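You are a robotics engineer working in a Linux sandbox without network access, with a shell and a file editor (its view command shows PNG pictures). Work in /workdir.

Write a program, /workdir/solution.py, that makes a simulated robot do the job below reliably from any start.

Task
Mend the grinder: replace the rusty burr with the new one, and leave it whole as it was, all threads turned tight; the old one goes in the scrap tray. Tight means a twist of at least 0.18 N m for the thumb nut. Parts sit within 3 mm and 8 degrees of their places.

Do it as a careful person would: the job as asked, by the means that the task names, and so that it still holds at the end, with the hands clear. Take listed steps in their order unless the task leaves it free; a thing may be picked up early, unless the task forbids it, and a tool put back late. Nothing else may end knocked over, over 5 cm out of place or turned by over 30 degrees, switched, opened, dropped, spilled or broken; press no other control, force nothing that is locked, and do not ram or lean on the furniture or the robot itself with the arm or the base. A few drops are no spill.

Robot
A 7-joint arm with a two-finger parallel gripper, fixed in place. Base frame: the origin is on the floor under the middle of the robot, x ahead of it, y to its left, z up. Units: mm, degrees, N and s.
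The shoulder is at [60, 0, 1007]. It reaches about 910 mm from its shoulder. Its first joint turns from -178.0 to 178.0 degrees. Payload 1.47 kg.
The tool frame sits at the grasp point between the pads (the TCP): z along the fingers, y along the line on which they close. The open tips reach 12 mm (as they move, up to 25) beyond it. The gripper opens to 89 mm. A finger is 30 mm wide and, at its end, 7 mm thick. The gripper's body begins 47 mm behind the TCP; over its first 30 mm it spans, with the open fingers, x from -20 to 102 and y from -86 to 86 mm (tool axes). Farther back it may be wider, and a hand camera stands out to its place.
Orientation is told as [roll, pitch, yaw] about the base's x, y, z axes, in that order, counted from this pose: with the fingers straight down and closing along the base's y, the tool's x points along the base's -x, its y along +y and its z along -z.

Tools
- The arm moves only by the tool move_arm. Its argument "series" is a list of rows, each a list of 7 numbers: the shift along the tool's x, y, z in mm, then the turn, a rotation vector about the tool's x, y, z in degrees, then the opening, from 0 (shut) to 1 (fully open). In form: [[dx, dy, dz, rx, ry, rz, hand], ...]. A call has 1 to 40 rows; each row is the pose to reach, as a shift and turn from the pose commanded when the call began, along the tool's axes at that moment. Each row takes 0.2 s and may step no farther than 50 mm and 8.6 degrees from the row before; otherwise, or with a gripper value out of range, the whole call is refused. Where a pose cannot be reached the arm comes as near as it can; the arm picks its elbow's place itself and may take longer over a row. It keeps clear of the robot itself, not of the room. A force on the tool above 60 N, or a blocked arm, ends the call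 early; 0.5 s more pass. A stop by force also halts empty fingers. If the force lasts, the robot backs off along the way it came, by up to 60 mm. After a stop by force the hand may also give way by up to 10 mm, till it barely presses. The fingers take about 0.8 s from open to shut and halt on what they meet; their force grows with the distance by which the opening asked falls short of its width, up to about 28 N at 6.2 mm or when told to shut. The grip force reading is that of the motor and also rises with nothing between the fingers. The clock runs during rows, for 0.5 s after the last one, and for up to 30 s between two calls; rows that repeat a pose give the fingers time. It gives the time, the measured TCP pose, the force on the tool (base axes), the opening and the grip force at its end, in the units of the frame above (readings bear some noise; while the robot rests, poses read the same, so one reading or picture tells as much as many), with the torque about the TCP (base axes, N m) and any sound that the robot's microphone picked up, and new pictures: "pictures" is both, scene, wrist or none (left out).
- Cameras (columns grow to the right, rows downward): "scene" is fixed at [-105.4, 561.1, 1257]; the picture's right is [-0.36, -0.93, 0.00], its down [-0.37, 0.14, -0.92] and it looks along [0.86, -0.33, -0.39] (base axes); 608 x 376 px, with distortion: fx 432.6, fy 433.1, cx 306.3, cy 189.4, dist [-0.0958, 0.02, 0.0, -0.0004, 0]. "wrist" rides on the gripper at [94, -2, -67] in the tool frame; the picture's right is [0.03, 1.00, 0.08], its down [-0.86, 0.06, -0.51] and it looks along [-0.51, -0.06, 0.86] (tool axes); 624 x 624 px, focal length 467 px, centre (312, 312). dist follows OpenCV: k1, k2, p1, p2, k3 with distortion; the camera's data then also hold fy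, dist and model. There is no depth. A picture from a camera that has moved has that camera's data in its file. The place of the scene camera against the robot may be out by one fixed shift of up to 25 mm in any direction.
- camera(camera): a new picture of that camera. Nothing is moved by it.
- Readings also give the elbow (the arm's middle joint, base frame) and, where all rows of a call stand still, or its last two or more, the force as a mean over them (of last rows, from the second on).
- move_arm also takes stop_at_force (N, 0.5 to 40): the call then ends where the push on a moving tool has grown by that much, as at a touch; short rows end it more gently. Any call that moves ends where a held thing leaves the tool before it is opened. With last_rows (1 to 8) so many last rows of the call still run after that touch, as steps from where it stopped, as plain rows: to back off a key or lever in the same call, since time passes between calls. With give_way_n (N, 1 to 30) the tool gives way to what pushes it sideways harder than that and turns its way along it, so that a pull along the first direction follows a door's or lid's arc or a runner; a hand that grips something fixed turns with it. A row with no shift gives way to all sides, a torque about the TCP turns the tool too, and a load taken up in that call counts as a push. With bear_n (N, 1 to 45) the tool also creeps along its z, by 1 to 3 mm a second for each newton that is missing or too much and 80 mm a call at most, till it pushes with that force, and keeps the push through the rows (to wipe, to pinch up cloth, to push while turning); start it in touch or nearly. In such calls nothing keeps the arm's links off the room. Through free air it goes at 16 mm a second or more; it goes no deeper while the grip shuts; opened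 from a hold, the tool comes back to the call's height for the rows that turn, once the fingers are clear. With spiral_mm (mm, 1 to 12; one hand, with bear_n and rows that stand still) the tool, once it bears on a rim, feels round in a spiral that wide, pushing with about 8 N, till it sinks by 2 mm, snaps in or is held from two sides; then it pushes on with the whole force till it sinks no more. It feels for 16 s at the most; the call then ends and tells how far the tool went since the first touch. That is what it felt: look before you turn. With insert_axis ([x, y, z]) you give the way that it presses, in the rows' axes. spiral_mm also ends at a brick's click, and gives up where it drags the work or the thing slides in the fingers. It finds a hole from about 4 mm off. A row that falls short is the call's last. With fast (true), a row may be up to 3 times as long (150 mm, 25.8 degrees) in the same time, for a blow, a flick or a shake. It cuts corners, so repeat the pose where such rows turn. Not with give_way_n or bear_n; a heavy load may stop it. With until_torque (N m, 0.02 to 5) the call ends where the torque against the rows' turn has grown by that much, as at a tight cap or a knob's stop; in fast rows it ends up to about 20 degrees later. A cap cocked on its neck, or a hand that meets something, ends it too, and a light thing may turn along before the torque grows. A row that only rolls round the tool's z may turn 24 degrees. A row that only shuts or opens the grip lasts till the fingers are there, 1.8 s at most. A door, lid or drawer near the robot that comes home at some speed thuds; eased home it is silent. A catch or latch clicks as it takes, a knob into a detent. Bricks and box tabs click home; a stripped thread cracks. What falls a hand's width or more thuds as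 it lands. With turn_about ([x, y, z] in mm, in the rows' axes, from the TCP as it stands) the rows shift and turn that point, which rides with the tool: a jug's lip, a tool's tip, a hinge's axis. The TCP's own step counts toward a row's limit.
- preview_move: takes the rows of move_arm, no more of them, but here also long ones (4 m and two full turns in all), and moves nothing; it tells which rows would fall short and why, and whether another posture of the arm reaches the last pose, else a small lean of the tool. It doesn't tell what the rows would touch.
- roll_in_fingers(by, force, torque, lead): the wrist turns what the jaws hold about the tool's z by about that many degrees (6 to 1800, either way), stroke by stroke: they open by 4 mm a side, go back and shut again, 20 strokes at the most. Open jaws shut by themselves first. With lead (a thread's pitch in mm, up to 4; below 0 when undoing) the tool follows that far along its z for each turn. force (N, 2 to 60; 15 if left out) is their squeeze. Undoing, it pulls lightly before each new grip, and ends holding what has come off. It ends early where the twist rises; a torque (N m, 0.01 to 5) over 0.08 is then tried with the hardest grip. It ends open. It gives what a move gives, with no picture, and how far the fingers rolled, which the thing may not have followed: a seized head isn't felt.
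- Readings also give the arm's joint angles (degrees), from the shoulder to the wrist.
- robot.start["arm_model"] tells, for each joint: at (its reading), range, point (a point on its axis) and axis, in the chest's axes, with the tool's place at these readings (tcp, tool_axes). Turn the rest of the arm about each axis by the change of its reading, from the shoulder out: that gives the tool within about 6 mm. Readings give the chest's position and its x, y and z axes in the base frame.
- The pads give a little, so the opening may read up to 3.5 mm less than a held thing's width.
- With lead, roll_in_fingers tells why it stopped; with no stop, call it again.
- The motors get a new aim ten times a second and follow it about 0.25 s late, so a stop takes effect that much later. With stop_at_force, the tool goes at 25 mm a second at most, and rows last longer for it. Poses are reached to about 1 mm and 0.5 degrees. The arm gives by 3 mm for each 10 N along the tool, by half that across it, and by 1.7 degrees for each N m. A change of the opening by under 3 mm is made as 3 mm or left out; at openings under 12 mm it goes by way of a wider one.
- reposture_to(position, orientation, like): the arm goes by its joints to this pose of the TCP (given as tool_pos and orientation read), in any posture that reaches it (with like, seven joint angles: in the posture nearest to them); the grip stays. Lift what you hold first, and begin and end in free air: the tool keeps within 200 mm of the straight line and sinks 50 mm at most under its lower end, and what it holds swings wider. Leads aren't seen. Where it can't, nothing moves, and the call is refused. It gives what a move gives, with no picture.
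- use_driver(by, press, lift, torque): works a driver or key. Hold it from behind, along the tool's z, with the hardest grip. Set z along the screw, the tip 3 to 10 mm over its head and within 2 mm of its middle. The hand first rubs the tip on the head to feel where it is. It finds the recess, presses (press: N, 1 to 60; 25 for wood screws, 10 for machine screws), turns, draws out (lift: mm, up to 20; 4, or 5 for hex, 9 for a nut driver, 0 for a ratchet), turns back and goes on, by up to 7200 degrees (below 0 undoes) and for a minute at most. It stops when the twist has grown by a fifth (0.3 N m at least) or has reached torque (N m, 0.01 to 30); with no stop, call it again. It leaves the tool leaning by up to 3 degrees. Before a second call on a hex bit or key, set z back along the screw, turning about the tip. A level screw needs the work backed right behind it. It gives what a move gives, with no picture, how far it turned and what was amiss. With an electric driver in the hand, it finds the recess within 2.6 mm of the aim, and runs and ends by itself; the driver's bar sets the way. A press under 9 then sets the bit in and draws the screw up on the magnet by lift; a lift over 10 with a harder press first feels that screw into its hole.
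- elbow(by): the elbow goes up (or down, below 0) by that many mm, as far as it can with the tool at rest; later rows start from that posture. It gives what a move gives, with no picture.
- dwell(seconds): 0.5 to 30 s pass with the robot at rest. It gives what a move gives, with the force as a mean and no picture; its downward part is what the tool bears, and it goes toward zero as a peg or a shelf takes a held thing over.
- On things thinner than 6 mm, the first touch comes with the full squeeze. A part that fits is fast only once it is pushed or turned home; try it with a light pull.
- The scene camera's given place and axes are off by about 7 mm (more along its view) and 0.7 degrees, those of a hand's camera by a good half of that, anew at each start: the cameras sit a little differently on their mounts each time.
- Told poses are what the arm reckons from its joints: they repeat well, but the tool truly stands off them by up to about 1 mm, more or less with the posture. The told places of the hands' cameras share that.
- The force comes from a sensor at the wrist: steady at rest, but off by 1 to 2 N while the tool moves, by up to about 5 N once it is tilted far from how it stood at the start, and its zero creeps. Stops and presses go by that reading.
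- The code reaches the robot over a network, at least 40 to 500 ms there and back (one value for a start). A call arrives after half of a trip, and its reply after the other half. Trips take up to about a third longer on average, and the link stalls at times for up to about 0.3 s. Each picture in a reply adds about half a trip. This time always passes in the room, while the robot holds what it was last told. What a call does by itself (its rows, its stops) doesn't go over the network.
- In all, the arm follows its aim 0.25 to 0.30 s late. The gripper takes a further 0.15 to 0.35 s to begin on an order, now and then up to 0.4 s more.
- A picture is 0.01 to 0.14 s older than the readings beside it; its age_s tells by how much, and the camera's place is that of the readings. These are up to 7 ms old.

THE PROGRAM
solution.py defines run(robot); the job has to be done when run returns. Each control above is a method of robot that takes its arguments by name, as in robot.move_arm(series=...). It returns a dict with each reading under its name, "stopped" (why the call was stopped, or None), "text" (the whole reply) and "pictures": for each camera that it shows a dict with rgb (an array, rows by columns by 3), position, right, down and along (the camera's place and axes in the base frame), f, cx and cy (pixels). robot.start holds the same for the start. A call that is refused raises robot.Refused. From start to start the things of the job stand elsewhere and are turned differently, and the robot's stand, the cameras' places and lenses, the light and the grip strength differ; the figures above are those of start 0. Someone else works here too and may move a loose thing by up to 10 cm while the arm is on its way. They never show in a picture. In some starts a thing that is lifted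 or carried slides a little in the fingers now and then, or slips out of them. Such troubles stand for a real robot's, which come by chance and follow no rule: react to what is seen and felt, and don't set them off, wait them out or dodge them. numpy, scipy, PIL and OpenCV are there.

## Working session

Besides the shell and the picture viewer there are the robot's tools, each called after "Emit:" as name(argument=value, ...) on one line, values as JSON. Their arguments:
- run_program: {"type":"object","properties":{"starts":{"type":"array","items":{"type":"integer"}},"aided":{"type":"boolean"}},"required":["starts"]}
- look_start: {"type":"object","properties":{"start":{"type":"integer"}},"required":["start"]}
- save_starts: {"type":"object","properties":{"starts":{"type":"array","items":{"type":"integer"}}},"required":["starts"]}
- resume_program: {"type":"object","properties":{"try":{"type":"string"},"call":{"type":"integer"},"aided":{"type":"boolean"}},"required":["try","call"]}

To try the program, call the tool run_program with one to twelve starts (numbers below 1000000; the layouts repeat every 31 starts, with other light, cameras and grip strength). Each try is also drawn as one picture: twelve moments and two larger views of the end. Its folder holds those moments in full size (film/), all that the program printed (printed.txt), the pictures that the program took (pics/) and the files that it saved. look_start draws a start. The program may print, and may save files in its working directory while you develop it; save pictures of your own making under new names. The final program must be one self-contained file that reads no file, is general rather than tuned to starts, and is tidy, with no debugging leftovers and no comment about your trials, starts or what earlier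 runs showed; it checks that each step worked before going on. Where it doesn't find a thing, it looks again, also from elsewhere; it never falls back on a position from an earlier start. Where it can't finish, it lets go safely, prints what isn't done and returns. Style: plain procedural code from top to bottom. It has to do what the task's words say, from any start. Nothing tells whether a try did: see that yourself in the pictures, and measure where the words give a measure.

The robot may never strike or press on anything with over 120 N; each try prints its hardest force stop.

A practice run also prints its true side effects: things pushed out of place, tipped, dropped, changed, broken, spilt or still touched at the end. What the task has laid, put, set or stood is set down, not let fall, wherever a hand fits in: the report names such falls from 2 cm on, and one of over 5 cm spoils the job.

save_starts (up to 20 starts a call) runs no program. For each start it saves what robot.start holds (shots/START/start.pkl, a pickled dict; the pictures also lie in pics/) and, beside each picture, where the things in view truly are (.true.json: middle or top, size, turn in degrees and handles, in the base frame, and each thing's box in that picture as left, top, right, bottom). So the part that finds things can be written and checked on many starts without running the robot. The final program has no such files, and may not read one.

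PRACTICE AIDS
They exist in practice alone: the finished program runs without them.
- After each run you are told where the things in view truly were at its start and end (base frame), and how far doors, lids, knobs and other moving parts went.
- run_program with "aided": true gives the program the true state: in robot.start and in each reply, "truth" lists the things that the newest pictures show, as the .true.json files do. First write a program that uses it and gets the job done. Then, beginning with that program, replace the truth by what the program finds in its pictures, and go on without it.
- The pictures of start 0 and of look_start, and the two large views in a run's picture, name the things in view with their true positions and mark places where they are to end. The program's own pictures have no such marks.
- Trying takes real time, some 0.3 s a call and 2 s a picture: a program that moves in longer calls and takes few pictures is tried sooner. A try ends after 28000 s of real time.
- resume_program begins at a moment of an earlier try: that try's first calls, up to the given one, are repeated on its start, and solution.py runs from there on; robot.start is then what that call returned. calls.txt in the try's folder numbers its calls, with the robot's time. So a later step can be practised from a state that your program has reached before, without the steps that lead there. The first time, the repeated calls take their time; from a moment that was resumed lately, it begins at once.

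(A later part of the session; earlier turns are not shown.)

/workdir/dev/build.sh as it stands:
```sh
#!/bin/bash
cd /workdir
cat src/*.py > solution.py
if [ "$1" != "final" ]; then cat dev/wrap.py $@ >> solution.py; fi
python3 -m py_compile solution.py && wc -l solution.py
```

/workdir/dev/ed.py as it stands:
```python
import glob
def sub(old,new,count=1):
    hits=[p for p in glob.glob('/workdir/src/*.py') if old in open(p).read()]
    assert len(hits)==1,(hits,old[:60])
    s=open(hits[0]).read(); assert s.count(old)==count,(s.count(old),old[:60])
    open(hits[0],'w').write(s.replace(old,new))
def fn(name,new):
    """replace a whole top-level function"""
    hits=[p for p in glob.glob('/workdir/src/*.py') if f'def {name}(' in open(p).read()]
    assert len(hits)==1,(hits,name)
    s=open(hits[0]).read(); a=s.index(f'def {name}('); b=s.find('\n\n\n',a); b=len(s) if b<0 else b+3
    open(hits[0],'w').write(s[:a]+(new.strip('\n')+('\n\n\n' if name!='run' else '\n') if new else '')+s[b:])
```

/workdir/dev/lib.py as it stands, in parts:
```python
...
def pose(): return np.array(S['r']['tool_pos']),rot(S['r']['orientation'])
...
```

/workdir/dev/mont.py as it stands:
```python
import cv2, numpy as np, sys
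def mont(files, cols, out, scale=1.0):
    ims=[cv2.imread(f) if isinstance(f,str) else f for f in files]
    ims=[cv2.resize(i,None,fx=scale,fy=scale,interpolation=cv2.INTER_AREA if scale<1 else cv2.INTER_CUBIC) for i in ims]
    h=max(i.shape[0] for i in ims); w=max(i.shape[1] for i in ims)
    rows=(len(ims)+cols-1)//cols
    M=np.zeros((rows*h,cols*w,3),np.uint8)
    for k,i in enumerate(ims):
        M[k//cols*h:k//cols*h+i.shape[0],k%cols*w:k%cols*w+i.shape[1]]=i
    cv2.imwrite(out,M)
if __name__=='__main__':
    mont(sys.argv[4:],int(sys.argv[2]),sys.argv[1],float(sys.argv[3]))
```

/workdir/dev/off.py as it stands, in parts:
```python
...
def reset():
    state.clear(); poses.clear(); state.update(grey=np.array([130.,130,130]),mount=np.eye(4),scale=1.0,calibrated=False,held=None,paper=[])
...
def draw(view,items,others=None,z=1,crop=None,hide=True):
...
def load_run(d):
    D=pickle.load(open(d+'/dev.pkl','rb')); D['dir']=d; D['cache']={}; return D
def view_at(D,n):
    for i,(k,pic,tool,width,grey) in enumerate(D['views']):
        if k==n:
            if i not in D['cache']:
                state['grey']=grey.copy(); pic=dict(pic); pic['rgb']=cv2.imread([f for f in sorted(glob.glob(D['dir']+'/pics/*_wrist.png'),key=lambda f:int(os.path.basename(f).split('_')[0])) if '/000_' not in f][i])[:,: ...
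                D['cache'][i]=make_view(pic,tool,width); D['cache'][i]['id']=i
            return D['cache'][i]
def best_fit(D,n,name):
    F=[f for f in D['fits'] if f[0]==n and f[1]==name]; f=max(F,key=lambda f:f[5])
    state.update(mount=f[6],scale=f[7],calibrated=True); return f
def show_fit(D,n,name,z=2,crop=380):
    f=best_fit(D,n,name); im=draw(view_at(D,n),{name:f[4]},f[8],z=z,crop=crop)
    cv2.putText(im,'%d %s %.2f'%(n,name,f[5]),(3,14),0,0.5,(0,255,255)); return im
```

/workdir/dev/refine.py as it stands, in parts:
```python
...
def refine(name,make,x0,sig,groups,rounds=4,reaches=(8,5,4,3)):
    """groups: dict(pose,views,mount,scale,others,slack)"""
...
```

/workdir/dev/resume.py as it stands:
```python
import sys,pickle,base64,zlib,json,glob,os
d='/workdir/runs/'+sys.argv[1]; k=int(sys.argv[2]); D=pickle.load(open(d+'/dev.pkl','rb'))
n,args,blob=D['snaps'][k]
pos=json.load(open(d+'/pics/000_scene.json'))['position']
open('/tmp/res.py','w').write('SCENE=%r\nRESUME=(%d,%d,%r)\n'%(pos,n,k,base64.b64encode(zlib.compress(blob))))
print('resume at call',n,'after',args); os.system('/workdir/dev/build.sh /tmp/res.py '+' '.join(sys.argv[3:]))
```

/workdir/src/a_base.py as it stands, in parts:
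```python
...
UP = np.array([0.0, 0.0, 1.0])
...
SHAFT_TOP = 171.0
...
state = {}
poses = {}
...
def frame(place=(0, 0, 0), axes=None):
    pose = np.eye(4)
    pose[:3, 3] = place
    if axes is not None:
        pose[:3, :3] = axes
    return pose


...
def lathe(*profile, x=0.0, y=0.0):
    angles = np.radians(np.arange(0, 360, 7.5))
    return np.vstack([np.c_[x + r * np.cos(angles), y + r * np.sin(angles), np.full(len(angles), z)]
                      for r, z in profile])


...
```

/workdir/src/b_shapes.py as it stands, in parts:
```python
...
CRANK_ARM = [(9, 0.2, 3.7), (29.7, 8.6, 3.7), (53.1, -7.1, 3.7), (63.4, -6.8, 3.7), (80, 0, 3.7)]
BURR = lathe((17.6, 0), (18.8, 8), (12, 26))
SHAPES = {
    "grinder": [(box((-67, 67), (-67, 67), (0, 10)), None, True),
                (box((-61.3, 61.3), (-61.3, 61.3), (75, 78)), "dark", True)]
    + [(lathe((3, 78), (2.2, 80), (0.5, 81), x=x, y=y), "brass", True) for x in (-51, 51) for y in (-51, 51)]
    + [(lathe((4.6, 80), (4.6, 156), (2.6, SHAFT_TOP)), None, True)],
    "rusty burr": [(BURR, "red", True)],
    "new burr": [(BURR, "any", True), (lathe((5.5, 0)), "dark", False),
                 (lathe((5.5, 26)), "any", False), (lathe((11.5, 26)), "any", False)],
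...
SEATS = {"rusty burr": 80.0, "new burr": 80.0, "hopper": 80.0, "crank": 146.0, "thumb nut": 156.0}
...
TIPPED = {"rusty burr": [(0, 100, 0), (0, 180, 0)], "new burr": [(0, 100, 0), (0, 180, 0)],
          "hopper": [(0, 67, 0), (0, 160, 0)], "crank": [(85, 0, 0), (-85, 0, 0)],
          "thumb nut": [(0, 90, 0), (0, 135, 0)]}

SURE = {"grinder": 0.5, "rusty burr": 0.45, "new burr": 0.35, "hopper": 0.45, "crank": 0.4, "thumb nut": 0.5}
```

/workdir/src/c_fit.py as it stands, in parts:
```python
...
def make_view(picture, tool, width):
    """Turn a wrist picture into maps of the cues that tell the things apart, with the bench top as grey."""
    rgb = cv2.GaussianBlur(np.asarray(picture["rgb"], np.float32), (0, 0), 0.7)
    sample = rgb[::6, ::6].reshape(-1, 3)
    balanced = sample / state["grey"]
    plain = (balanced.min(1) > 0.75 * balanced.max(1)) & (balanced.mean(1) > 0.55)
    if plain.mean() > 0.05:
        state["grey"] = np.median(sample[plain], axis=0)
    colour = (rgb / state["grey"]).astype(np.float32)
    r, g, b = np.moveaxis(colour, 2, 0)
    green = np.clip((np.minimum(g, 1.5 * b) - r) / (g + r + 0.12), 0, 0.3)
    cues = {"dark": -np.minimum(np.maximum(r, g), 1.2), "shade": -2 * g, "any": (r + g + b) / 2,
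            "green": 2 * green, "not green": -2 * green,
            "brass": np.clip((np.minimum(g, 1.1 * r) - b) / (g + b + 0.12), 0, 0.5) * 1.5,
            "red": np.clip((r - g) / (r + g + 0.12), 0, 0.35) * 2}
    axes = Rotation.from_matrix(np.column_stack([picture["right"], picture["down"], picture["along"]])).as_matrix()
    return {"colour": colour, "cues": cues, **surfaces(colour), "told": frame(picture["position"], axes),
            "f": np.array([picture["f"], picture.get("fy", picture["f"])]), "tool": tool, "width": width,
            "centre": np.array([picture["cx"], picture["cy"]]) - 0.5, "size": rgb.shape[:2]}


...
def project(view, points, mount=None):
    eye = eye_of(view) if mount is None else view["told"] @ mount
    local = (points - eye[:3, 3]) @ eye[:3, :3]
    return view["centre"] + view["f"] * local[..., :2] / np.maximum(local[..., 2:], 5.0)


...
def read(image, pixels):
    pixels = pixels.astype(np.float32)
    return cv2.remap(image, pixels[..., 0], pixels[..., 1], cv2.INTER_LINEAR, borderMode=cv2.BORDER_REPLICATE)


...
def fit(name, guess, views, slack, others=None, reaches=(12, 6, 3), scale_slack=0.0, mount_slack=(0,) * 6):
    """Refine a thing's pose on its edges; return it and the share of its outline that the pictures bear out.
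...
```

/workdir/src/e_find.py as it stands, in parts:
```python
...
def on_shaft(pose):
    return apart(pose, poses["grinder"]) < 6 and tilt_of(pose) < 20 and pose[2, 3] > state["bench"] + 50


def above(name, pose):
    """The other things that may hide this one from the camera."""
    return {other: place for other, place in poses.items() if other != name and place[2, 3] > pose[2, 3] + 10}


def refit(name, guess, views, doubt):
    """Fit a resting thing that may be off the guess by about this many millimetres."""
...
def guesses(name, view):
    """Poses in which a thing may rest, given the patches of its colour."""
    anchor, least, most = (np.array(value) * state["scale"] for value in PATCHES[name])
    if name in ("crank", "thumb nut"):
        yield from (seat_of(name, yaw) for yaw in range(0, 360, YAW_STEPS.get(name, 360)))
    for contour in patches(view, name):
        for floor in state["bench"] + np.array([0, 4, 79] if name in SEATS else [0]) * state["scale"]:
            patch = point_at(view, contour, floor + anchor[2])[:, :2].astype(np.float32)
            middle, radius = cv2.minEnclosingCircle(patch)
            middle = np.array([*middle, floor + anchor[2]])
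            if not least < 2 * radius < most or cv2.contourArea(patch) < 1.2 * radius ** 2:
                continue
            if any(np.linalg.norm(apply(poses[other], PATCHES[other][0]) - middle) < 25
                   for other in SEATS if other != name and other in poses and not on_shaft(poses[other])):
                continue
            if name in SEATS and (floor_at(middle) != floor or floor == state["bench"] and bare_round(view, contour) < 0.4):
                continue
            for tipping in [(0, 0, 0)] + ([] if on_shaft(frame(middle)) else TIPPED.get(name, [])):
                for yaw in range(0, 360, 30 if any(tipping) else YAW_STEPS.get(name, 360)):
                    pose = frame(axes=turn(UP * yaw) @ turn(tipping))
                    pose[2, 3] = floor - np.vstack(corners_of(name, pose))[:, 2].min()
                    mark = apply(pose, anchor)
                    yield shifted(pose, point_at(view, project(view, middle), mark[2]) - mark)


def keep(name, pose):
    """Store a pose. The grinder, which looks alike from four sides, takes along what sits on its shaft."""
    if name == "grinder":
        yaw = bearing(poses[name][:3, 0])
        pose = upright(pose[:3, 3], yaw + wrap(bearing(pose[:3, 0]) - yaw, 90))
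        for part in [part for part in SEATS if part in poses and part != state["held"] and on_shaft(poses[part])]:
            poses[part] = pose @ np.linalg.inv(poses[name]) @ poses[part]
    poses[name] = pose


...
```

```bash
cd /workdir && cat dev/off.py dev/sf.py dev/refine.py dev/r_crank.py; ls runs | tail -20; cat runs/016_start11/log.txt | cut -c1-200 | tail -60
```

```text
import glob, pickle, sys, time
for _f in sorted(glob.glob('/workdir/src/*.py')): exec(compile(open(_f).read(),_f,'exec'))
sys.path.insert(0,'/workdir/dev')
from mont import mont
np.set_printoptions(precision=2,suppress=True,linewidth=170)
def toolof(r): return frame(r['tool_pos'],Rotation.from_euler('xyz',r['orientation'],degrees=True).as_matrix()@np.diag([-1.,1,-1]))
def reset():
    state.clear(); poses.clear(); state.update(grey=np.array([130.,130,130]),mount=np.eye(4),scale=1.0,calibrated=False,held=None,paper=[])
def views_of(d):
    L=pickle.load(open(d+'/log.pkl','rb'))
    return [make_view(r['cam'],toolof(r),r['gripper_width']) for r in L],L
def tscale(T):
    g=T['coffee grinder']; return sum(g['size'])/(134+142+173)*0.95/0.9386
def draw(view,items,others=None,z=1,crop=None,hide=True):
    im=(np.clip(view['colour']/1.7,0,1)**0.75*255).astype(np.uint8)[:,:,::-1].copy()
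    im=cv2.resize(im,None,fx=z,fy=z,interpolation=cv2.INTER_CUBIC)
    m=hidden_by(view,others or {})
    allp=[]
    for n,p in items.items():
        for cue,pts,sp,no in outline(view,n,p,m):
            allp.append(sp)
            for q in sp:
                x,y=((q+0.5)*z).astype(int); im[y,x]=(255,0,255); im[y,x-1]=(255,0,255)
    if hide:
        cs,_=cv2.findContours(cv2.resize(m,None,fx=z,fy=z,interpolation=cv2.INTER_NEAREST),cv2.RETR_LIST,cv2.CHAIN_APPROX_NONE); cv2.drawContours(im,cs,-1,(255,255,0))
    if crop and allp:
        a=np.vstack(allp); c=(a.min(0)+a.max(0))/2*z
        im=cv2.getRectSubPix(im,(crop,crop),(float(int(c[0]))+.5,float(int(c[1]))+.5))
    return im
import os
def load_run(d):
    D=pickle.load(open(d+'/dev.pkl','rb')); D['dir']=d; D['cache']={}; return D
def view_at(D,n):
    for i,(k,pic,tool,width,grey) in enumerate(D['views']):
        if k==n:
            if i not in D['cache']:
                state['grey']=grey.copy(); pic=dict(pic); pic['rgb']=cv2.imread([f for f in sorted(glob.glob(D['dir']+'/pics/*_wrist.png'),key=lambda f:int(os.path.basename(f).split('_')[0])) if '/000_' not in f][i])[:,:,::-1]
                D['cache'][i]=make_view(pic,tool,width); D['cache'][i]['id']=i
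            return D['cache'][i]
def best_fit(D,n,name):
    F=[f for f in D['fits'] if f[0]==n and f[1]==name]; f=max(F,key=lambda f:f[5])
    state.update(mount=f[6],scale=f[7],calibrated=True); return f
def show_fit(D,n,name,z=2,crop=380):
    f=best_fit(D,n,name); im=draw(view_at(D,n),{name:f[4]},f[8],z=z,crop=crop)
    cv2.putText(im,'%d %s %.2f'%(n,name,f[5]),(3,14),0,0.5,(0,255,255)); return im
exec(open('/workdir/dev/off.py').read())
reset(); ims=[]
N={'n':'thumb nut','c':'crank','h':'hopper','r':'rusty burr','b':'new burr','g':'grinder','w':'grinder with hopper'}
for a in sys.argv[1:]:
    if '_start' in a: D=load_run('/workdir/runs/'+a); continue
    n,name,*z=a.split(':'); ims.append(show_fit(D,int(n),N[name],float(z[0]) if z else 2))
mont(ims,4,'/tmp/m.png')
exec(open('/workdir/dev/off.py').read())
from scipy.optimize import least_squares
def refine(name,make,x0,sig,groups,rounds=4,reaches=(8,5,4,3)):
    """groups: dict(pose,views,mount,scale,others,slack)"""
    x=np.array(x0,float); sig=np.array(sig,float)*np.ones(len(x))
    for it in range(rounds):
        sh=make(x); SHAPES[name]=sh
        J=[np.stack([(make(x+1e-3*e)[k][0]-sh[k][0])/1e-3 for e in np.eye(len(x))],-1) for k in range(len(sh))]
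        M=[]
        for gi,g in enumerate(groups):
            state.update(mount=g['mount'],scale=g['scale'],calibrated=True); g.setdefault('y',np.zeros(6))
            P=frame(g['pose'][:3,3]+g['y'][:3],turn(g['y'][3:])@g['pose'][:3,:3])
            for v in g['views']:
                m=hidden_by(v,g['others'] or {})
                for k in range(len(sh)):
                    if not sh[k][1]: continue
                    SHAPES['_']=[(c,cue if j==k else None,h) for j,(c,cue,h) in enumerate(sh)]
                    pts,tg,no,_,good=match_edges(v,'_',P,m,reaches[it])
                    if not good.any(): continue
                    pts,tg,no=pts[good],tg[good],no[good]; C=sh[k][0]
                    o=cv2.convexHull(project(v,apply(P,C*g['scale'])).astype(np.float32),returnPoints=False)[:,0]; A=C[o]; B=C[np.roll(o,-1)]
                    t=np.clip(((pts[:,None]-A)*(B-A)).sum(2)/(((B-A)**2).sum(1)+1e-9),0,1); d=np.linalg.norm(A+t[...,None]*(B-A)-pts[:,None],axis=2); e=d.argmin(1); t=t[np.arange(len(e)),e][:,None,None]
                    M.append((gi,v,pts,J[k][o[e]]*(1-t)+J[k][np.roll(o,-1)[e]]*t,tg,no))
        def res(u):
            dx=u[:len(x)]; Y=u[len(x):].reshape(-1,6); out=[(x+dx-x0)/sig]
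            Ps=[frame(g['pose'][:3,3]+y[:3],turn(y[3:])@g['pose'][:3,:3]) for g,y in zip(groups,Y)]
            for gi,v,pts,Jp,tg,no in M:
                r=((project(v,apply(Ps[gi],(pts+Jp@dx)*groups[gi]['scale']),groups[gi]['mount'])-tg)*no).sum(1)
                out.append(np.sign(r)*np.sqrt(np.log1p(r*r))/2)
            out+=[y/np.maximum(g['slack'],1e-2) for g,y in zip(groups,Y)]
            return np.concatenate(out)
        r=least_squares(res,np.concatenate([np.zeros(len(x))]+[g['y'] for g in groups]),max_nfev=8)
        x=x+r.x[:len(x)]
        for g,y in zip(groups,r.x[len(x):].reshape(-1,6)): g['y']=y; g['fit']=frame(g['pose'][:3,3]+y[:3],turn(y[3:])@g['pose'][:3,:3])
        print(it,len(r.fun),round(2*np.median(abs(r.fun)),3),np.round(x,1).tolist())
    SHAPES[name]=make(x); return x
exec(open('/workdir/dev/refine.py').read())
CAL=pickle.load(open('dev/cal.pkl','rb')); G=[]
for s in CAL:
    reset(); V,L=views_of(f'runs/013_start{s}'); T=pickle.load(open(f'runs/013_start{s}/truth.pkl','rb'))
    g,sc,m=CAL[s]
    G.append(dict(pose=g@frame(UP*146*sc,turn((0,T['crank']['tilt'],0))),views=V[4:9],mount=m,scale=sc,others={'thumb nut':g@frame(UP*156*sc)},slack=(.2,.2,.05,1,1,2)))
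    G[-1]['pose'][2,3]+=10*np.radians(T['crank']['tilt'])
D=load_run('runs/014_start13')
for n,pose,sl in ((63,upright((457.7,577.3,739.5+146*.995+1.4),6)@frame(axes=turn((0,8,0))),(.5,.5,.1,1,1,2)),(80,upright((472,347,739.5),41),(3,3,.05,.3,.3,2))):
    f=best_fit(D,n,'crank'); G.append(dict(pose=pose,views=[view_at(D,n)],mount=f[6],scale=f[7],others=None,slack=sl))
def make(x):
    arm=[(9,x[0],x[9]),(x[1],x[2],x[9]),(x[3],x[4],x[9]),(x[5],x[6],x[9]),(80,x[7],x[9])]
    return ([(rod(a,b,x[8]),'dark',True) for a,b in zip(arm,arm[1:])]+[(rod(j,j,x[8]+.2),None,True) for j in arm[1:-1]]
     +[(lathe((x[10],0),(x[10],10)),'dark',True),(lathe((x[11],x[12]),(x[11],10),x=x[13]),'dark',True),
       (lathe((x[14],10),(x[15],x[16]),(x[17],x[18]),(x[19],x[20]),x=x[13]),'red',True)])
x=refine('crank',make,[1,26,6.5,52,-5,61,-6,0,3.7,5,10.4,8,1,85,7,12.7,27,12.2,35,6,42],[2,3,2,3,2,3,2,2,1,1,1,1,1,2,1,1,2,1,2,1,.5],G)
for g in G: print(g['y'])
ims=[]
for g,vi in ((G[0],2),(G[1],3),(G[2],2),(G[3],3),(G[4],2),(G[6],3),(G[-2],0),(G[-1],0)):
    state.update(mount=g['mount'],scale=g['scale']); ims.append(draw(g['views'][vi],{'crank':g['fit']},g['others'],z=1.4 if vi else 1.1,crop=380))
mont(ims,4,'/tmp/m.png')
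013_start13
013_start15
013_start2
013_start22
013_start27
013_start3
013_start4
013_start5
013_start6
013_start9
014_start11
014_start13
014_start4
015_start0
015_start11
015_start13
015_start4
016_start11
016_start22
016_start4
 83   163    track grinder True q0.88 (430.8 344.4 734.7 y40.9 t0.0) TRUE [427.0, 342.0] z735.0 y-49.0 t0
 83   163    track thumb nut True q0.96 (430.7 343.7 890.5 y165.2 t1.0) TRUE [430.0, 345.0] z891.0 y122.0 t0
 89   173    feel True tool-target [ 0.  0. -5.] F [-0.1, -0.2, 0.0]
 92   179    track grinder True q0.88 (430.7 344.4 734.7 y40.8 t0.0) TRUE [427.0, 342.0] z735.0 y-49.0 t0
 92   179    track thumb nut True q0.96 (430.3 344.2 890.8 y70.3 t1.3) TRUE [430.0, 345.0] z891.0 y19.0 t0
 98   190    feel True tool-target [ 0.  0. -5.] F [-1.1, 0.0, -0.6]
101   196    track grinder True q0.88 (430.7 344.2 734.7 y40.8 t0.0) TRUE [427.0, 342.0] z735.0 y-49.0 t0
101   196    track thumb nut True q0.95 (430.9 344.6 891.3 y-26.7 t1.4) TRUE [430.0, 345.0] z892.0 y-72.0 t0
107   206    feel False tool-target [ 0.3 -0.8 -0.8] F [0.3, -0.3, -0.7]
108   208    feel False tool-target [-0.5  0.   0.5] F [0.1, -0.3, -1.0]
108   208    > set_down
112   218      check_hold q0.95 hold [-0.9  0.2 28.8] [-1.5  1.9 -0. ] (610.3 324.6 766.8 y91.6 t3.6) TRUE [610.0, 326.0] z768.0 y52.0 t1
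113   221      feel False tool-target [ 0.6 -0.1  0.2] F [-0.3, 0.2, -0.1]
114   224      feel True tool-target [0.7 0.1 7.8] F [-0.2, -0.1, 0.8]
118   231    track thumb nut True q1.00 (611.7 325.2 734.7 y97.1 t0.0) TRUE [611.0, 326.0] z735.0 y53.0 t0
118   231  > transfer crank bench
121   238    track grinder True q0.85 (431.0 344.4 734.7 y40.8 t0.0) TRUE [427.0, 342.0] z735.0 y-49.0 t0
121   238    track crank True q0.40 (431.1 344.5 875.0 y-49.5 t2.2) TRUE [459.0, 310.0] z865.0 y-49.0 t8
124   243    feel False tool-target [-0.6 -0.  -0.4] F [-0.1, 0.2, 0.7]
125   245    feel False tool-target [ 0.8 -0.6  0.6] F [0.2, -0.7, 0.4]
127   247    grasp crank w 17.6 q0.63 hold [-0.2 -1.6 27.5] [-0.5 -5.5  0. ] TRUE [460.0, 311.0] z865.0 y-49.0 t8
128   251    feel False tool-target [0.2 0.6 0.5] F [0.2, -0.2, -0.8]
128   251    > set_down
132   260      check_hold q0.75 hold [-0.1 -1.6 24.7] [-1.6 -6.7  0.1] (400.1 506.0 769.0 y54.0 t1.6) TRUE [425.0, 541.0] z767.0 y56.0 t2
133   262      feel False tool-target [-0.5  0.6  0.4] F [0.0, -0.1, -0.3]
134   265      feel True tool-target [ 0.4  0.1 10.7] F [-0.4, -0.3, 0.6]
138   271    track crank True q0.82 (401.8 504.1 734.7 y56.6 t0.0) TRUE [425.0, 541.0] z735.0 y57.0 t0
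138   271  > transfer hopper bench
141   276    track grinder True q0.91 (430.8 344.1 734.7 y40.8 t0.0) TRUE [427.0, 342.0] z735.0 y-49.0 t0
141   276    track hopper True q0.72 (430.9 344.2 812.4 y131.5 t0.0) TRUE [430.0, 345.0] z813.0 y-49.0 t0
144   282    feel False tool-target [ 0.  -0.3 -0. ] F [-0.4, -0.2, 0.1]
145   284    feel False tool-target [-0.6  0.1 -0.5] F [-0.3, -0.3, 0.3]
147   287    grasp hopper w 21.1 q0.67 hold [ 0.1  0.2 76.9] [-0.   0.3 -0. ] TRUE [430.0, 345.0] z813.0 y-49.0 t0
148   294    feel False tool-target [0.1 0.1 0.4] F [-0.2, -0.2, -2.4]
148   294    > set_down
152   302      check_hold q0.62 hold [ 0.1  0.1 76.5] [-0.2  0.8 -0. ] (198.6 569.8 767.1 y165.3 t0.4) TRUE [198.0, 570.0] z767.0 y-15.0 t0
153   305      feel False tool-target [ 0.5 -0.1  0.4] F [-0.3, -0.4, -2.6]
154   308      feel True tool-target [-0.5  0.4  8.2] F [-0.2, -0.1, -1.6]
159   316    track hopper True q0.79 (200.0 571.5 734.7 y163.1 t0.0) TRUE [200.0, 572.0] z735.0 y-16.0 t0
159   316  > transfer rusty burr tray
163   325    track tray True q0.79 (662.2 98.8 734.7 y143.5 t0.0) TRUE [661.0, 98.0] z735.0 y-36.0 t0
165   329    track grinder True q0.91 (431.0 344.6 734.7 y40.9 t0.0) TRUE [427.0, 342.0] z735.0 y-49.0 t0
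165   329    track rusty burr False q0.35 (431.0 344.6 812.1 y0.1 t0.0) TRUE [430.0, 345.0] z813.0 y-49.0 t0
165   329    > search rusty burr
167   334      spot rusty burr False  TRUE [430.0, 345.0] z813.0 y-49.0 t0
169   337      spot rusty burr False  TRUE [430.0, 345.0] z813.0 y-49.0 t0
171   340      spot rusty burr False  TRUE [430.0, 345.0] z813.0 y-49.0 t0
173   343      spot rusty burr False  TRUE [430.0, 345.0] z813.0 y-49.0 t0
175   347      spot rusty burr False  TRUE [430.0, 345.0] z813.0 y-49.0 t0
176   347      REFUSED reposture_to it found no way there; nothing moved
177   347      REFUSED reposture_to it found no way there; nothing moved
179   353      spot rusty burr False  TRUE [430.0, 345.0] z813.0 y-49.0 t0
181   358      spot rusty burr False  TRUE [430.0, 345.0] z813.0 y-49.0 t0
183   360      spot rusty burr False  TRUE [430.0, 345.0] z813.0 y-49.0 t0
185   363      spot rusty burr False  TRUE [430.0, 345.0] z813.0 y-49.0 t0
187   367      spot rusty burr False  
189   370      spot rusty burr False  
191   374      spot rusty burr False  
193   378      spot rusty burr False  
193   378  END {'grinder': '(431.0 344.6 734.7 y40.9 t0.0)', 'thumb nut': '(611.7 325.2 734.7 y97.1 t0.0)', 'crank': '(401.8 504.1 734.7 y56.6 t0.0)', 'hopper': '(200.0 571.5 734.7 y163.1 t0.0)', 'rus
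```

```bash
cd /workdir && grep -n "rusty" runs/016_start4/log.txt | head -8 | cut -c1-160; grep -n "rusty" runs/016_start22/log.txt | head -8| cut -c1-160; cat > /tmp/a.py <<'E'
exec(open('/workdir/dev/off.py').read())
reset(); ims=[]
import re
for s in (11,4,22):
    D=load_run(f'/workdir/runs/016_start{s}')
    n=[int(l.split()[0]) for l in open(D['dir']+'/log.txt') if 'track rusty' in l][0]
    f=best_fit(D,n,'rusty burr'); v=view_at(D,n)
    ims.append(show_fit(D,n,'rusty burr',3,380))
    c=project(v,f[4][:3,3]+UP*10)
    def crop(a): 
        a=cv2.resize(a,None,fx=3,fy=3,interpolation=cv2.INTER_CUBIC); return cv2.getRectSubPix(a,(380,380),tuple(map(float,c*3)))
    ims.append(crop((np.clip(v['colour']/0.9,0,1)**0.6*255).astype(np.uint8)[:,:,::-1].copy()))
    r,g,b=np.moveaxis(v['colour'],2,0)
    for cue in (v['cues']['red'],(r-b)*3):
        ims.append(crop(cv2.cvtColor((np.clip(cue,0,1)*255).astype(np.uint8),cv2.COLOR_GRAY2BGR)))
mont(ims,4,'/tmp/m.png')
E
python3 /tmp/a.py
```

```text
2: 17    38    calibrate True s0.971 [-0.9 -1.8  7.7] [-0.1  0.4 -0.5] {'grinder': '(476.3 376.1 739.5 y38.2 t0.0)', 'thumb nut': '(476.3 375.9 892.9 y11.6 t0.0
61:145   277  > transfer rusty burr tray
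64:150   289    track rusty burr False q0.32 (476.2 376.2 817.1 y-0.0 t0.0) TRUE [476.0, 377.0] z817.0 y-52.0 t0
65:150   289    > search rusty burr
66:152   292      spot rusty burr False  TRUE [476.0, 377.0] z817.0 y-52.0 t0
67:154   295      spot rusty burr True (476.4 377.3 815.9 y28.0 t0.0) TRUE [476.0, 377.0] z817.0 y-52.0 t0
68:156   298      spot rusty burr False  TRUE [476.0, 377.0] z817.0 y-52.0 t0
69:158   301      spot rusty burr False  TRUE [476.0, 377.0] z817.0 y-52.0 t0
2: 17    34    calibrate True s1.044 [-1.3  2.  -3.8] [-0.  -0.1  0.3] {'grinder': '(365.1 516.2 733.6 y53.1 t0.0)', 'thumb nut': '(365.3 516.2 896.6 y18.4 t0.0
74:158   288  > transfer rusty burr tray
77:162   299    track rusty burr False q0.35 (364.0 514.8 817.2 y0.3 t0.0) TRUE [364.0, 515.0] z818.0 y-37.0 t0
78:162   299    > search rusty burr
79:164   302      spot rusty burr False  TRUE [364.0, 515.0] z818.0 y-37.0 t0
80:166   304      spot rusty burr False  TRUE [364.0, 515.0] z818.0 y-37.0 t0
81:168   307      spot rusty burr False  TRUE [364.0, 515.0] z818.0 y-37.0 t0
82:170   310      spot rusty burr False  TRUE [364.0, 515.0] z818.0 y-37.0 t0
```

View /tmp/m.png

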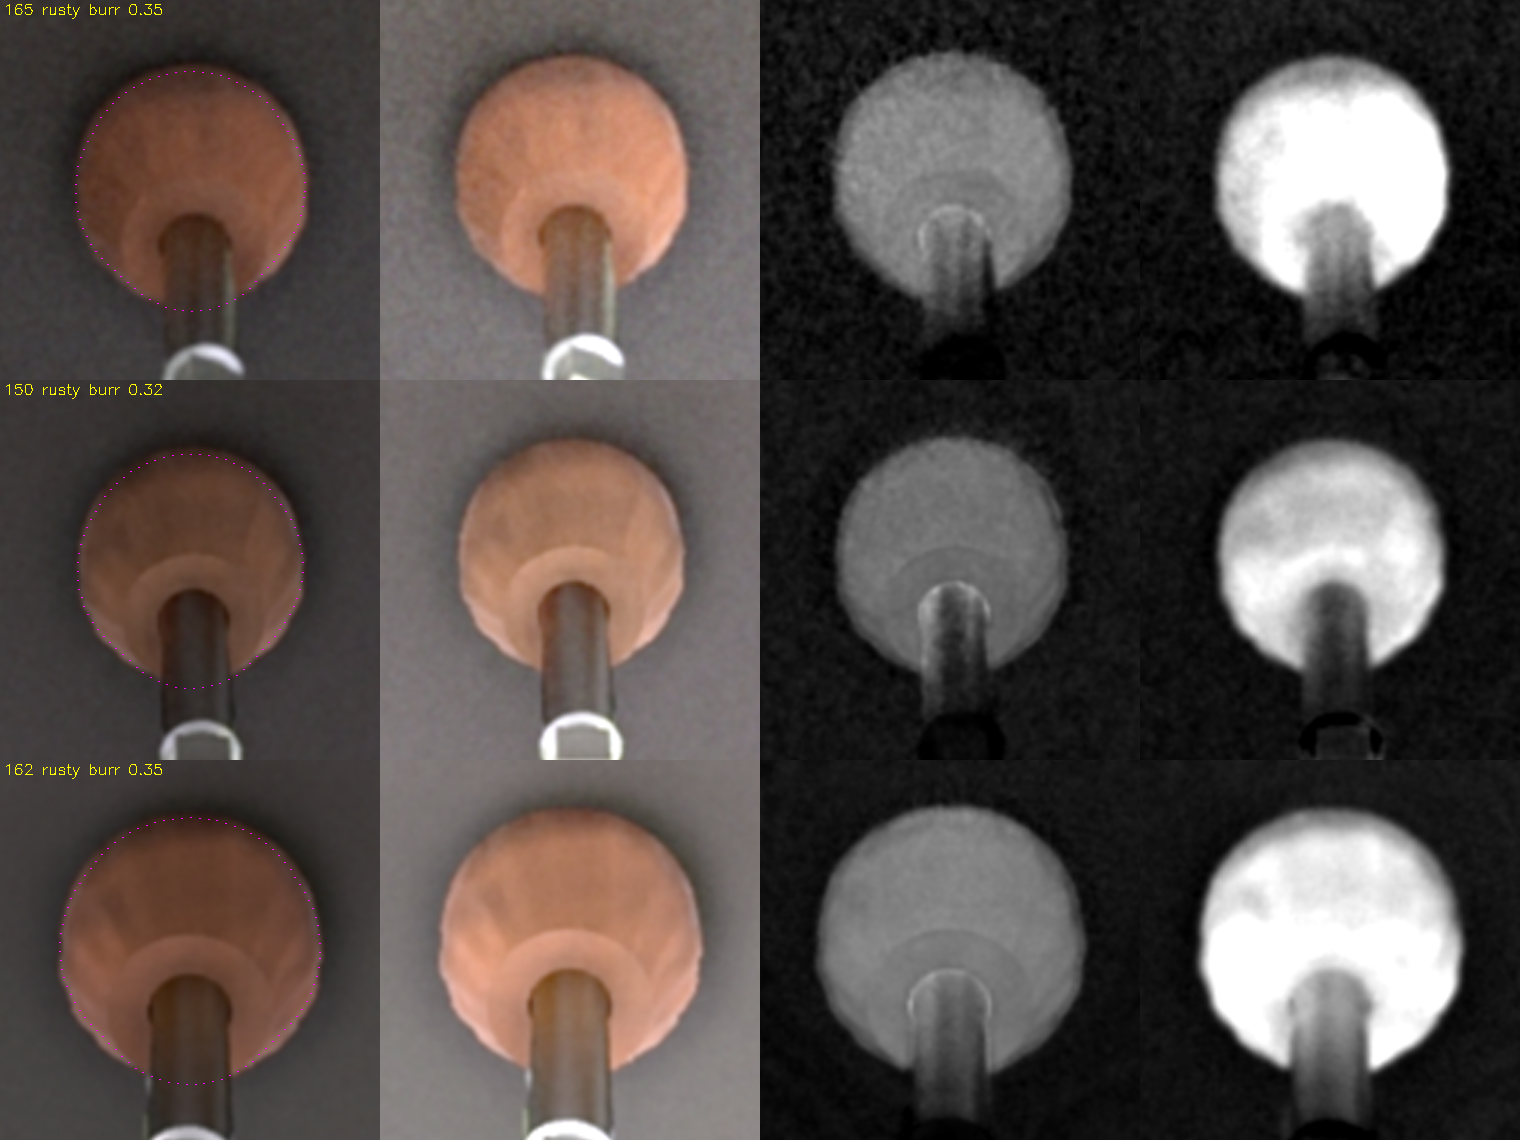

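```bash
cd /workdir && grep -n "rusty" runs/015_start*/log.txt | cut -c1-190 | head -40; cat > dev/r_burr.py <<'E'
exec(open('/workdir/dev/refine.py').read())
reset(); G=[]
SHAPES['bare shaft']=[(lathe((4.6,104),(4.6,171)),None,True)]
for s in (11,4,22):
    D=load_run(f'/workdir/runs/016_start{s}')
    ns=[int(l.split()[0]) for l in open(D['dir']+'/log.txt') if 'track rusty' in l or 'spot rusty' in l][:4]
    f=best_fit(D,ns[0],'grinder'); g=f[4]; sc=f[7]
    G.append(dict(pose=g@frame(UP*80*sc),views=[view_at(D,n) for n in ns],mount=f[6],scale=sc,others={'bare shaft':g},slack=(.5,.5,.02,.1,.1,.1)))
def make(x):
    return [(lathe((x[0],x[1]),(x[2],x[3]),(x[4],26)),'red',True)]
x=refine('rusty burr',make,[19,0,19,8,11.5],[1,1,1,2,1],G)
for g in G: print(g['y'])
ims=[]
for g in G:
  for vi in range(4):
    state.update(mount=g['mount'],scale=g['scale']); ims.append(draw(g['views'][vi],{'rusty burr':g['fit']},g['others'],z=3,crop=380))
    print(fit('rusty burr',g['pose'],[g['views'][vi]],(1,1,0,0,0,0),g['others'])[1],end=' ')
mont(ims,4,'/tmp/m.png')
E
python3 dev/r_burr.py
```

```text
runs/015_start0/log.txt:2: 17    36    calibrate True s1.003 [-0.4 -3.9 10.1] [-0.6  0.5 -0.2] {'grinder': '(600.3 432.5 743.2 y17.5 t0.0)', 'thumb nut': '(600.3 432.3 899.8 y10.0 t0.0)', 'c
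runs/015_start0/log.txt:73:167   327  > transfer rusty burr tray
runs/015_start0/log.txt:76:171   335    track rusty burr True q0.59 (600.7 433.2 822.2 y6.6 t0.0) TRUE [600.0, 433.0] z823.0 y-73.0 t0
runs/015_start0/log.txt:79:177   345    > search rusty burr
runs/015_start0/log.txt:80:179   348      spot rusty burr False  TRUE [600.0, 433.0] z823.0 y-73.0 t0
runs/015_start0/log.txt:81:181   351      spot rusty burr True (363.9 616.6 743.2 y24.9 t0.0) TRUE [600.0, 433.0] z823.0 y-73.0 t0
runs/015_start0/log.txt:82:183   354      spot rusty burr False  TRUE [600.0, 433.0] z823.0 y-73.0 t0
runs/015_start0/log.txt:83:185   359      spot rusty burr False  TRUE [600.0, 433.0] z823.0 y-73.0 t0
runs/015_start0/log.txt:84:187   362      spot rusty burr False  TRUE [600.0, 433.0] z823.0 y-73.0 t0
runs/015_start0/log.txt:85:189   366      spot rusty burr False  TRUE [600.0, 433.0] z823.0 y-73.0 t0
runs/015_start0/log.txt:86:191   369      spot rusty burr True (600.7 428.9 824.7 y14.0 t0.0) TRUE [600.0, 433.0] z823.0 y-73.0 t0
runs/015_start0/log.txt:87:193   373      spot rusty burr False  TRUE [600.0, 433.0] z823.0 y-73.0 t0
runs/015_start0/log.txt:88:195   376      spot rusty burr False  TRUE [600.0, 433.0] z823.0 y-73.0 t0
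runs/015_start0/log.txt:89:197   381      spot rusty burr True (368.7 619.8 743.2 y-33.3 t0.0) TRUE [600.0, 433.0] z823.0 y-73.0 t0
runs/015_start0/log.txt:90:199   385      spot rusty burr False  TRUE [600.0, 433.0] z823.0 y-73.0 t0
runs/015_start0/log.txt:91:201   389      spot rusty burr True (379.4 615.3 743.2 y29.8 t0.0) 
runs/015_start0/log.txt:92:203   394      spot rusty burr False  
runs/015_start0/log.txt:93:205   399      spot rusty burr False  
runs/015_start0/log.txt:94:207   404      spot rusty burr False  
runs/015_start0/log.txt:95:209   410      spot rusty burr False  
runs/015_start0/log.txt:99:217   420    > search rusty burr
runs/015_start0/log.txt:102:224   427    > search rusty burr
runs/015_start0/log.txt:105:230   434    > search rusty burr
runs/015_start0/log.txt:108:237   442    > search rusty burr
runs/015_start0/log.txt:111:243   448    > search rusty burr
runs/015_start0/log.txt:112:245   454      spot rusty burr True (369.3 613.5 743.2 y29.0 t0.0) 
runs/015_start0/log.txt:113:247   457      spot rusty burr False  
runs/015_start0/log.txt:114:249   461      spot rusty burr True (376.6 609.9 743.2 y25.2 t0.0) 
runs/015_start0/log.txt:115:251   465      spot rusty burr False  
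runs/015_start0/log.txt:116:253   468      spot rusty burr True (372.1 620.2 743.2 y26.7 t0.0) 
runs/015_start0/log.txt:117:255   472      spot rusty burr False  
runs/015_start0/log.txt:118:257   476      spot rusty burr True (364.0 616.3 743.2 y25.7 t0.0) TRUE [600.0, 433.0] z823.0 y-73.0 t0
runs/015_start0/log.txt:119:259   479      spot rusty burr True (356.5 606.4 763.2 y-159.3 t100.3) TRUE [600.0, 433.0] z823.0 y-73.0 t0
runs/015_start0/log.txt:121:263   491    track rusty burr False q0.17 (356.5 606.4 763.2 y-159.3 t100.3) 
runs/015_start0/log.txt:122:263   491    > search rusty burr
runs/015_start0/log.txt:123:265   495      spot rusty burr True (370.1 613.8 743.2 y28.8 t0.0) 
runs/015_start0/log.txt:124:267   498      spot rusty burr False  
runs/015_start0/log.txt:125:269   501      spot rusty burr True (376.9 610.5 743.2 y24.4 t0.0) 
runs/015_start0/log.txt:126:271   505      spot rusty burr False  
runs/015_start0/log.txt:127:273   508      spot rusty burr True (373.1 620.1 743.2 y-27.4 t0.0) 
0 730 0.409 [19.5, 0.2, 19.6, 8.8, 11.7]
1 756 0.397 [19.5, 0.2, 19.6, 8.8, 11.4]
2 755 0.402 [19.5, 0.2, 19.6, 8.8, 11.4]
3 755 0.399 [19.5, 0.2, 19.6, 8.8, 11.4]
[-0.24 -0.19 -0.   -0.   -0.   -0.  ]
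[ 0.38 -0.11  0.    0.    0.   -0.  ]
[-0.11  0.   -0.   -0.   -0.    0.  ]
0.972972972972973 1.0 1.0 0.7647058823529411 1.0 1.0 1.0 1.0 0.9759036144578314 1.0 1.0 0.9833333333333333 
```

View /tmp/m.png

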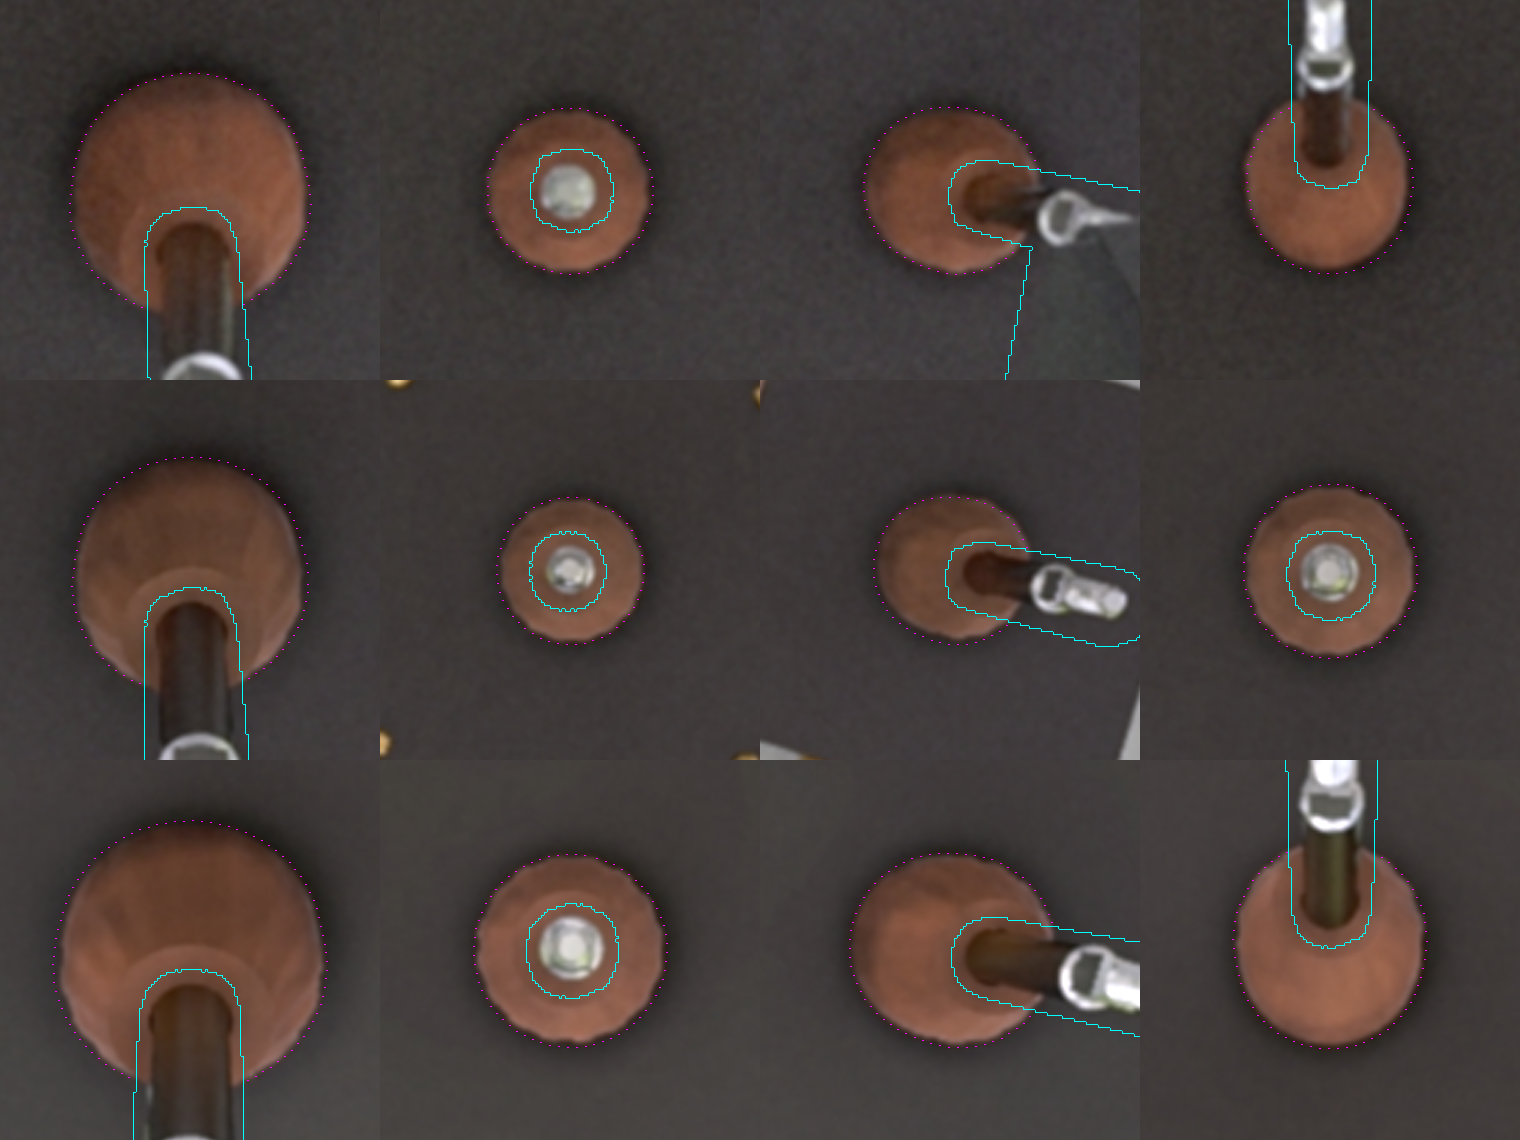

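```bash
cd /workdir && cat > /tmp/e.py <<'E'
exec(open('/workdir/dev/ed.py').read())
sub('''            "red": np.clip((r - g) / (r + g + 0.12), 0, 0.35) * 2}''','''            "red": np.clip((r - g) / (r + g + 0.12), 0, 0.35) * 2,
            "rust": np.clip((r - g) / (r + g + 0.6), 0, 0.15) * 4}''')
sub('BURR = lathe((17.6, 0), (18.8, 8), (12, 26))','BURR = lathe((18.6, 0), (19, 8.4), (11.5, 26))')
sub('"rusty burr": [(BURR, "red", True)],','"rusty burr": [(BURR, "rust", True)],')
E
python3 /tmp/e.py; sed -i "s/'red',True/'rust',True/" dev/r_burr.py; python3 dev/r_burr.py; cat dev/t2.py
```

```text
0 730 0.34 [19.1, 0.0, 19.2, 9.0, 11.6]
1 743 0.355 [19.1, -0.0, 19.2, 9.1, 11.3]
2 743 0.34 [19.1, 0.0, 19.2, 9.1, 11.3]
3 743 0.339 [19.1, 0.0, 19.2, 9.1, 11.3]
[-0.32 -0.18 -0.   -0.   -0.   -0.  ]
[ 0.3  -0.04  0.    0.    0.   -0.  ]
[-0.11  0.03 -0.   -0.    0.   -0.  ]
1.0 1.0 1.0 0.9387755102040817 1.0 1.0 1.0 1.0 1.0 1.0 1.0 1.0 exec(open('/workdir/dev/off.py').read())
ST=[0,1,2,3,4,5,6,9,13,15,22,27]
CAL=pickle.load(open('dev/cal.pkl','rb'))
ims=[]
for s in ST:
    reset(); V,L=views_of(f'runs/013_start{s}'); T=pickle.load(open(f'runs/013_start{s}/truth.pkl','rb'))
    g,state['scale'],state['mount']=CAL[s]; state['calibrated']=True; state['bench']=g[2,3]
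    poses['grinder']=g; yaw=bearing(g[:3,0])
    for n in ('hopper','crank','thumb nut'): poses[n]=seat_of(n,yaw)
    for n,tn in (('new burr','new burr'),('tray','scrap tray'),('grinder','thumb nut')):
        out=''; t0=time.time()
        for vi in [1,2,3,4]+list(range(9,len(V))):
            px=project(V[vi],np.array(T[tn]['centre'])); vis=np.all((px>20)&(px<604))
            if n=='tray': F=[(poses.pop('tray'),1)] if spot_tray(V[vi]) else []
            else: F=[refit(n,q,[V[vi]],7) for q in guesses(n,V[vi])]
            if F:
                p,q=max(F,key=lambda f:f[1]-0.1*(tilt_of(f[0])>20)); e=p[:2,3]-T[tn]['centre'][:2]
                out+=f' {vi}:{q:.2f}'+(f'({e[0]:.0f},{e[1]:.0f})' if np.linalg.norm(e)<20 else 'X')+('T' if tilt_of(p)>20 else '')
            elif vis: out+=f' {vi}:MISS'
        print(s,n,round(time.time()-t0,1),out)
```

```bash
cd /workdir && cat > /tmp/e.py <<'E'
exec(open('/workdir/dev/ed.py').read())
sub('BURR = lathe((18.6, 0), (19, 8.4), (11.5, 26))','BURR = lathe((18.8, 0), (19, 9), (11.4, 26))')
sub('''    + [(lathe((4.6, 80), (4.6, 156), (2.6, SHAFT_TOP)), None, True)],
''','''    + [(lathe((4.6, 80), (4.6, 156), (2.6, SHAFT_TOP)), None, True)],
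    "shaft": [(lathe((4.6, 106), (4.6, 156), (2.6, SHAFT_TOP)), None, True)],
''')
fn('above','''
def above(name, pose):
    """The other things that may hide this one from the camera."""
    others = {other: place for other, place in poses.items() if other != name and place[2, 3] > pose[2, 3] + 10}
    return {**others, "shaft": poses["grinder"]} if "burr" in name else others
''')
sub('''    if name in ("crank", "thumb nut"):
        yield from''','''    if name in SEATS and ("burr" not in name or set(stacked()) <= {name}):
        yield from''')
sub('''def above(name, pose):''','''def stacked():
    """The parts that sit on the shaft."""
    return [name for name in SEATS if name in poses and name != state["held"] and on_shaft(poses[name])]


def above(name, pose):''')
sub('''        for part in [part for part in SEATS if part in poses and part != state["held"] and on_shaft(poses[part])]:''','''        for part in stacked():''')
sub('''            for tipping in [(0, 0, 0)] + ([] if on_shaft(frame(middle)) else TIPPED.get(name, [])):''','''            for tipping in [] if name in SEATS and on_shaft(frame(middle)) else [(0, 0, 0)] + TIPPED.get(name, []):''')
sub('"rusty burr": 0.45','"rusty burr": 0.55')
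E
python3 /tmp/e.py; python3 dev/t2.py | grep burr; python3 dev/resume.py 016_start11 3
```

```text
0 new burr 0.6  2:0.69(-1,-1) 3:0.73(3,2) 4:0.59(0,-1) 9:0.82(1,0)
1 new burr 1.1  1:0.82(0,1) 2:0.77(0,0) 3:0.71(1,0) 4:0.73(0,0) 9:0.74(0,0) 10:0.79(0,0) 11:0.68XT
2 new burr 1.0  2:0.70(-1,4) 3:0.76(-2,1) 4:0.87(-2,3) 9:0.86(-2,1) 10:0.68(-1,1)
3 new burr 0.9  1:0.68(-8,-6)T 2:0.74(0,-0) 3:0.78(1,-0) 4:0.69(-1,-0) 9:0.92(-0,0)
4 new burr 0.9  2:0.66(0,-1) 3:0.78(2,0) 4:0.80(-0,-1) 9:0.72(1,-1) 10:0.80(0,-0)
5 new burr 0.7  2:0.70(-0,2) 3:0.56(-1,2) 4:0.78(-0,1) 9:0.81(-0,1)
6 new burr 0.9  2:0.63(1,-0) 3:0.64(2,1) 4:0.77(-0,-1) 9:0.78(1,0) 10:0.82(0,1)
9 new burr 0.8  2:0.74(0,-1) 3:0.72(0,-0) 9:0.72(1,-0) 10:0.65(0,-0)
13 new burr 0.7  3:0.74(-0,0) 4:MISS 9:0.82(-0,-0) 10:0.74(-0,0)
15 new burr 0.5  1:MISS 2:0.57(1,1) 3:MISS 4:0.64(0,-0) 9:0.86(0,0)
22 new burr 0.9  1:MISS 2:0.53(0,0) 3:0.77(-0,1) 4:0.67(0,1) 9:0.83(-0,0) 10:0.85(-0,0)
27 new burr 1.3  1:0.91XT 2:0.83(1,1) 3:0.81(2,1) 9:0.75(0,1) 10:0.75(0,1) 11:0.69(-1,1)
1172 solution.py
resume at call 159 after ['hopper', 'bench']
```

Emit:
resume_program(try="016_start11", call=159, aided=true)

```text
start 11: the program ran to its end; ended at 325 s after 4 calls; force stops 0; side effects: none; picture: runs/017_start11/film.png
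truly, at the start (base frame, mm): coffee grinder middle [427.0, 342.0, 818.0], turned -49.0 degrees; new burr middle [309.0, 497.0, 748.0], turned -46.0 degrees; hopper middle [430.0, 344.0, 845.0], turned -49.0 degrees; crank middle [458.0, 312.0, 897.0], turned -49.0 degrees; thumb nut middle [430.0, 344.0, 898.0], turned -49.0 degrees; rusty burr middle [430.0, 344.0, 825.0], turned -49.0 degrees; mill scrap top [661.0, 98.0, 739.0], turned -36.0 degrees
truly, at the end (base frame, mm): coffee grinder middle [427.0, 342.0, 818.0], turned -49.0 degrees; new burr middle [309.0, 497.0, 748.0], turned -46.0 degrees; hopper middle [200.0, 572.0, 767.0], turned -16.0 degrees; crank middle [425.0, 541.0, 756.0], turned 57.0 degrees; thumb nut middle [611.0, 326.0, 747.0], turned 53.0 degrees; rusty burr middle [430.0, 345.0, 825.0], turned -49.0 degrees; mill scrap top [661.0, 98.0, 739.0], turned -36.0 degrees; scrap tray middle [661.0, 98.0, 747.0], turned -36.0 degrees
68, in run
    try: (_resume if 'RESUME' in globals() else _run)(_Robot(robot))
         ~~~~~~~~~~~~~~~~~~~~~~~~~~~~~~~~~~~~~~~~~~~~^^^^^^^^^^^^^^^
  File "solution.py", line 1164, in _resume
    for name,dest in STEPS[k:]: transfer(robot,name,dest)
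                                ~~~~~~~~^^^^^^^^^^^^^^^^^
  File "solution.py", line 1133, in g
    try: r=f(*a,**k)
           ~^^^^^^^^
  File "solution.py", line 1043, in transfer
    inspect(robot, "tray")
    ~~~~~~~^^^^^^^^^^^^^^^
  File "solution.py", line 684, in inspect
    if track(name, view, doubt):
       ~~~~~^^^^^^^^^^^^^^^^^^^
  File "solution.py", line 1139, in g
    if post: post(a,r)
             ~~~~^^^^^
  File "solution.py", line 1149, in <lambda>
    _wrap('track',lambda a,r:_log('track',a[0],r,'q%.2f'%_C['q'],_p(poses[a[0]]),_truth(a[0])))
                                                         ~~^^^^^
KeyError: 'q'
```

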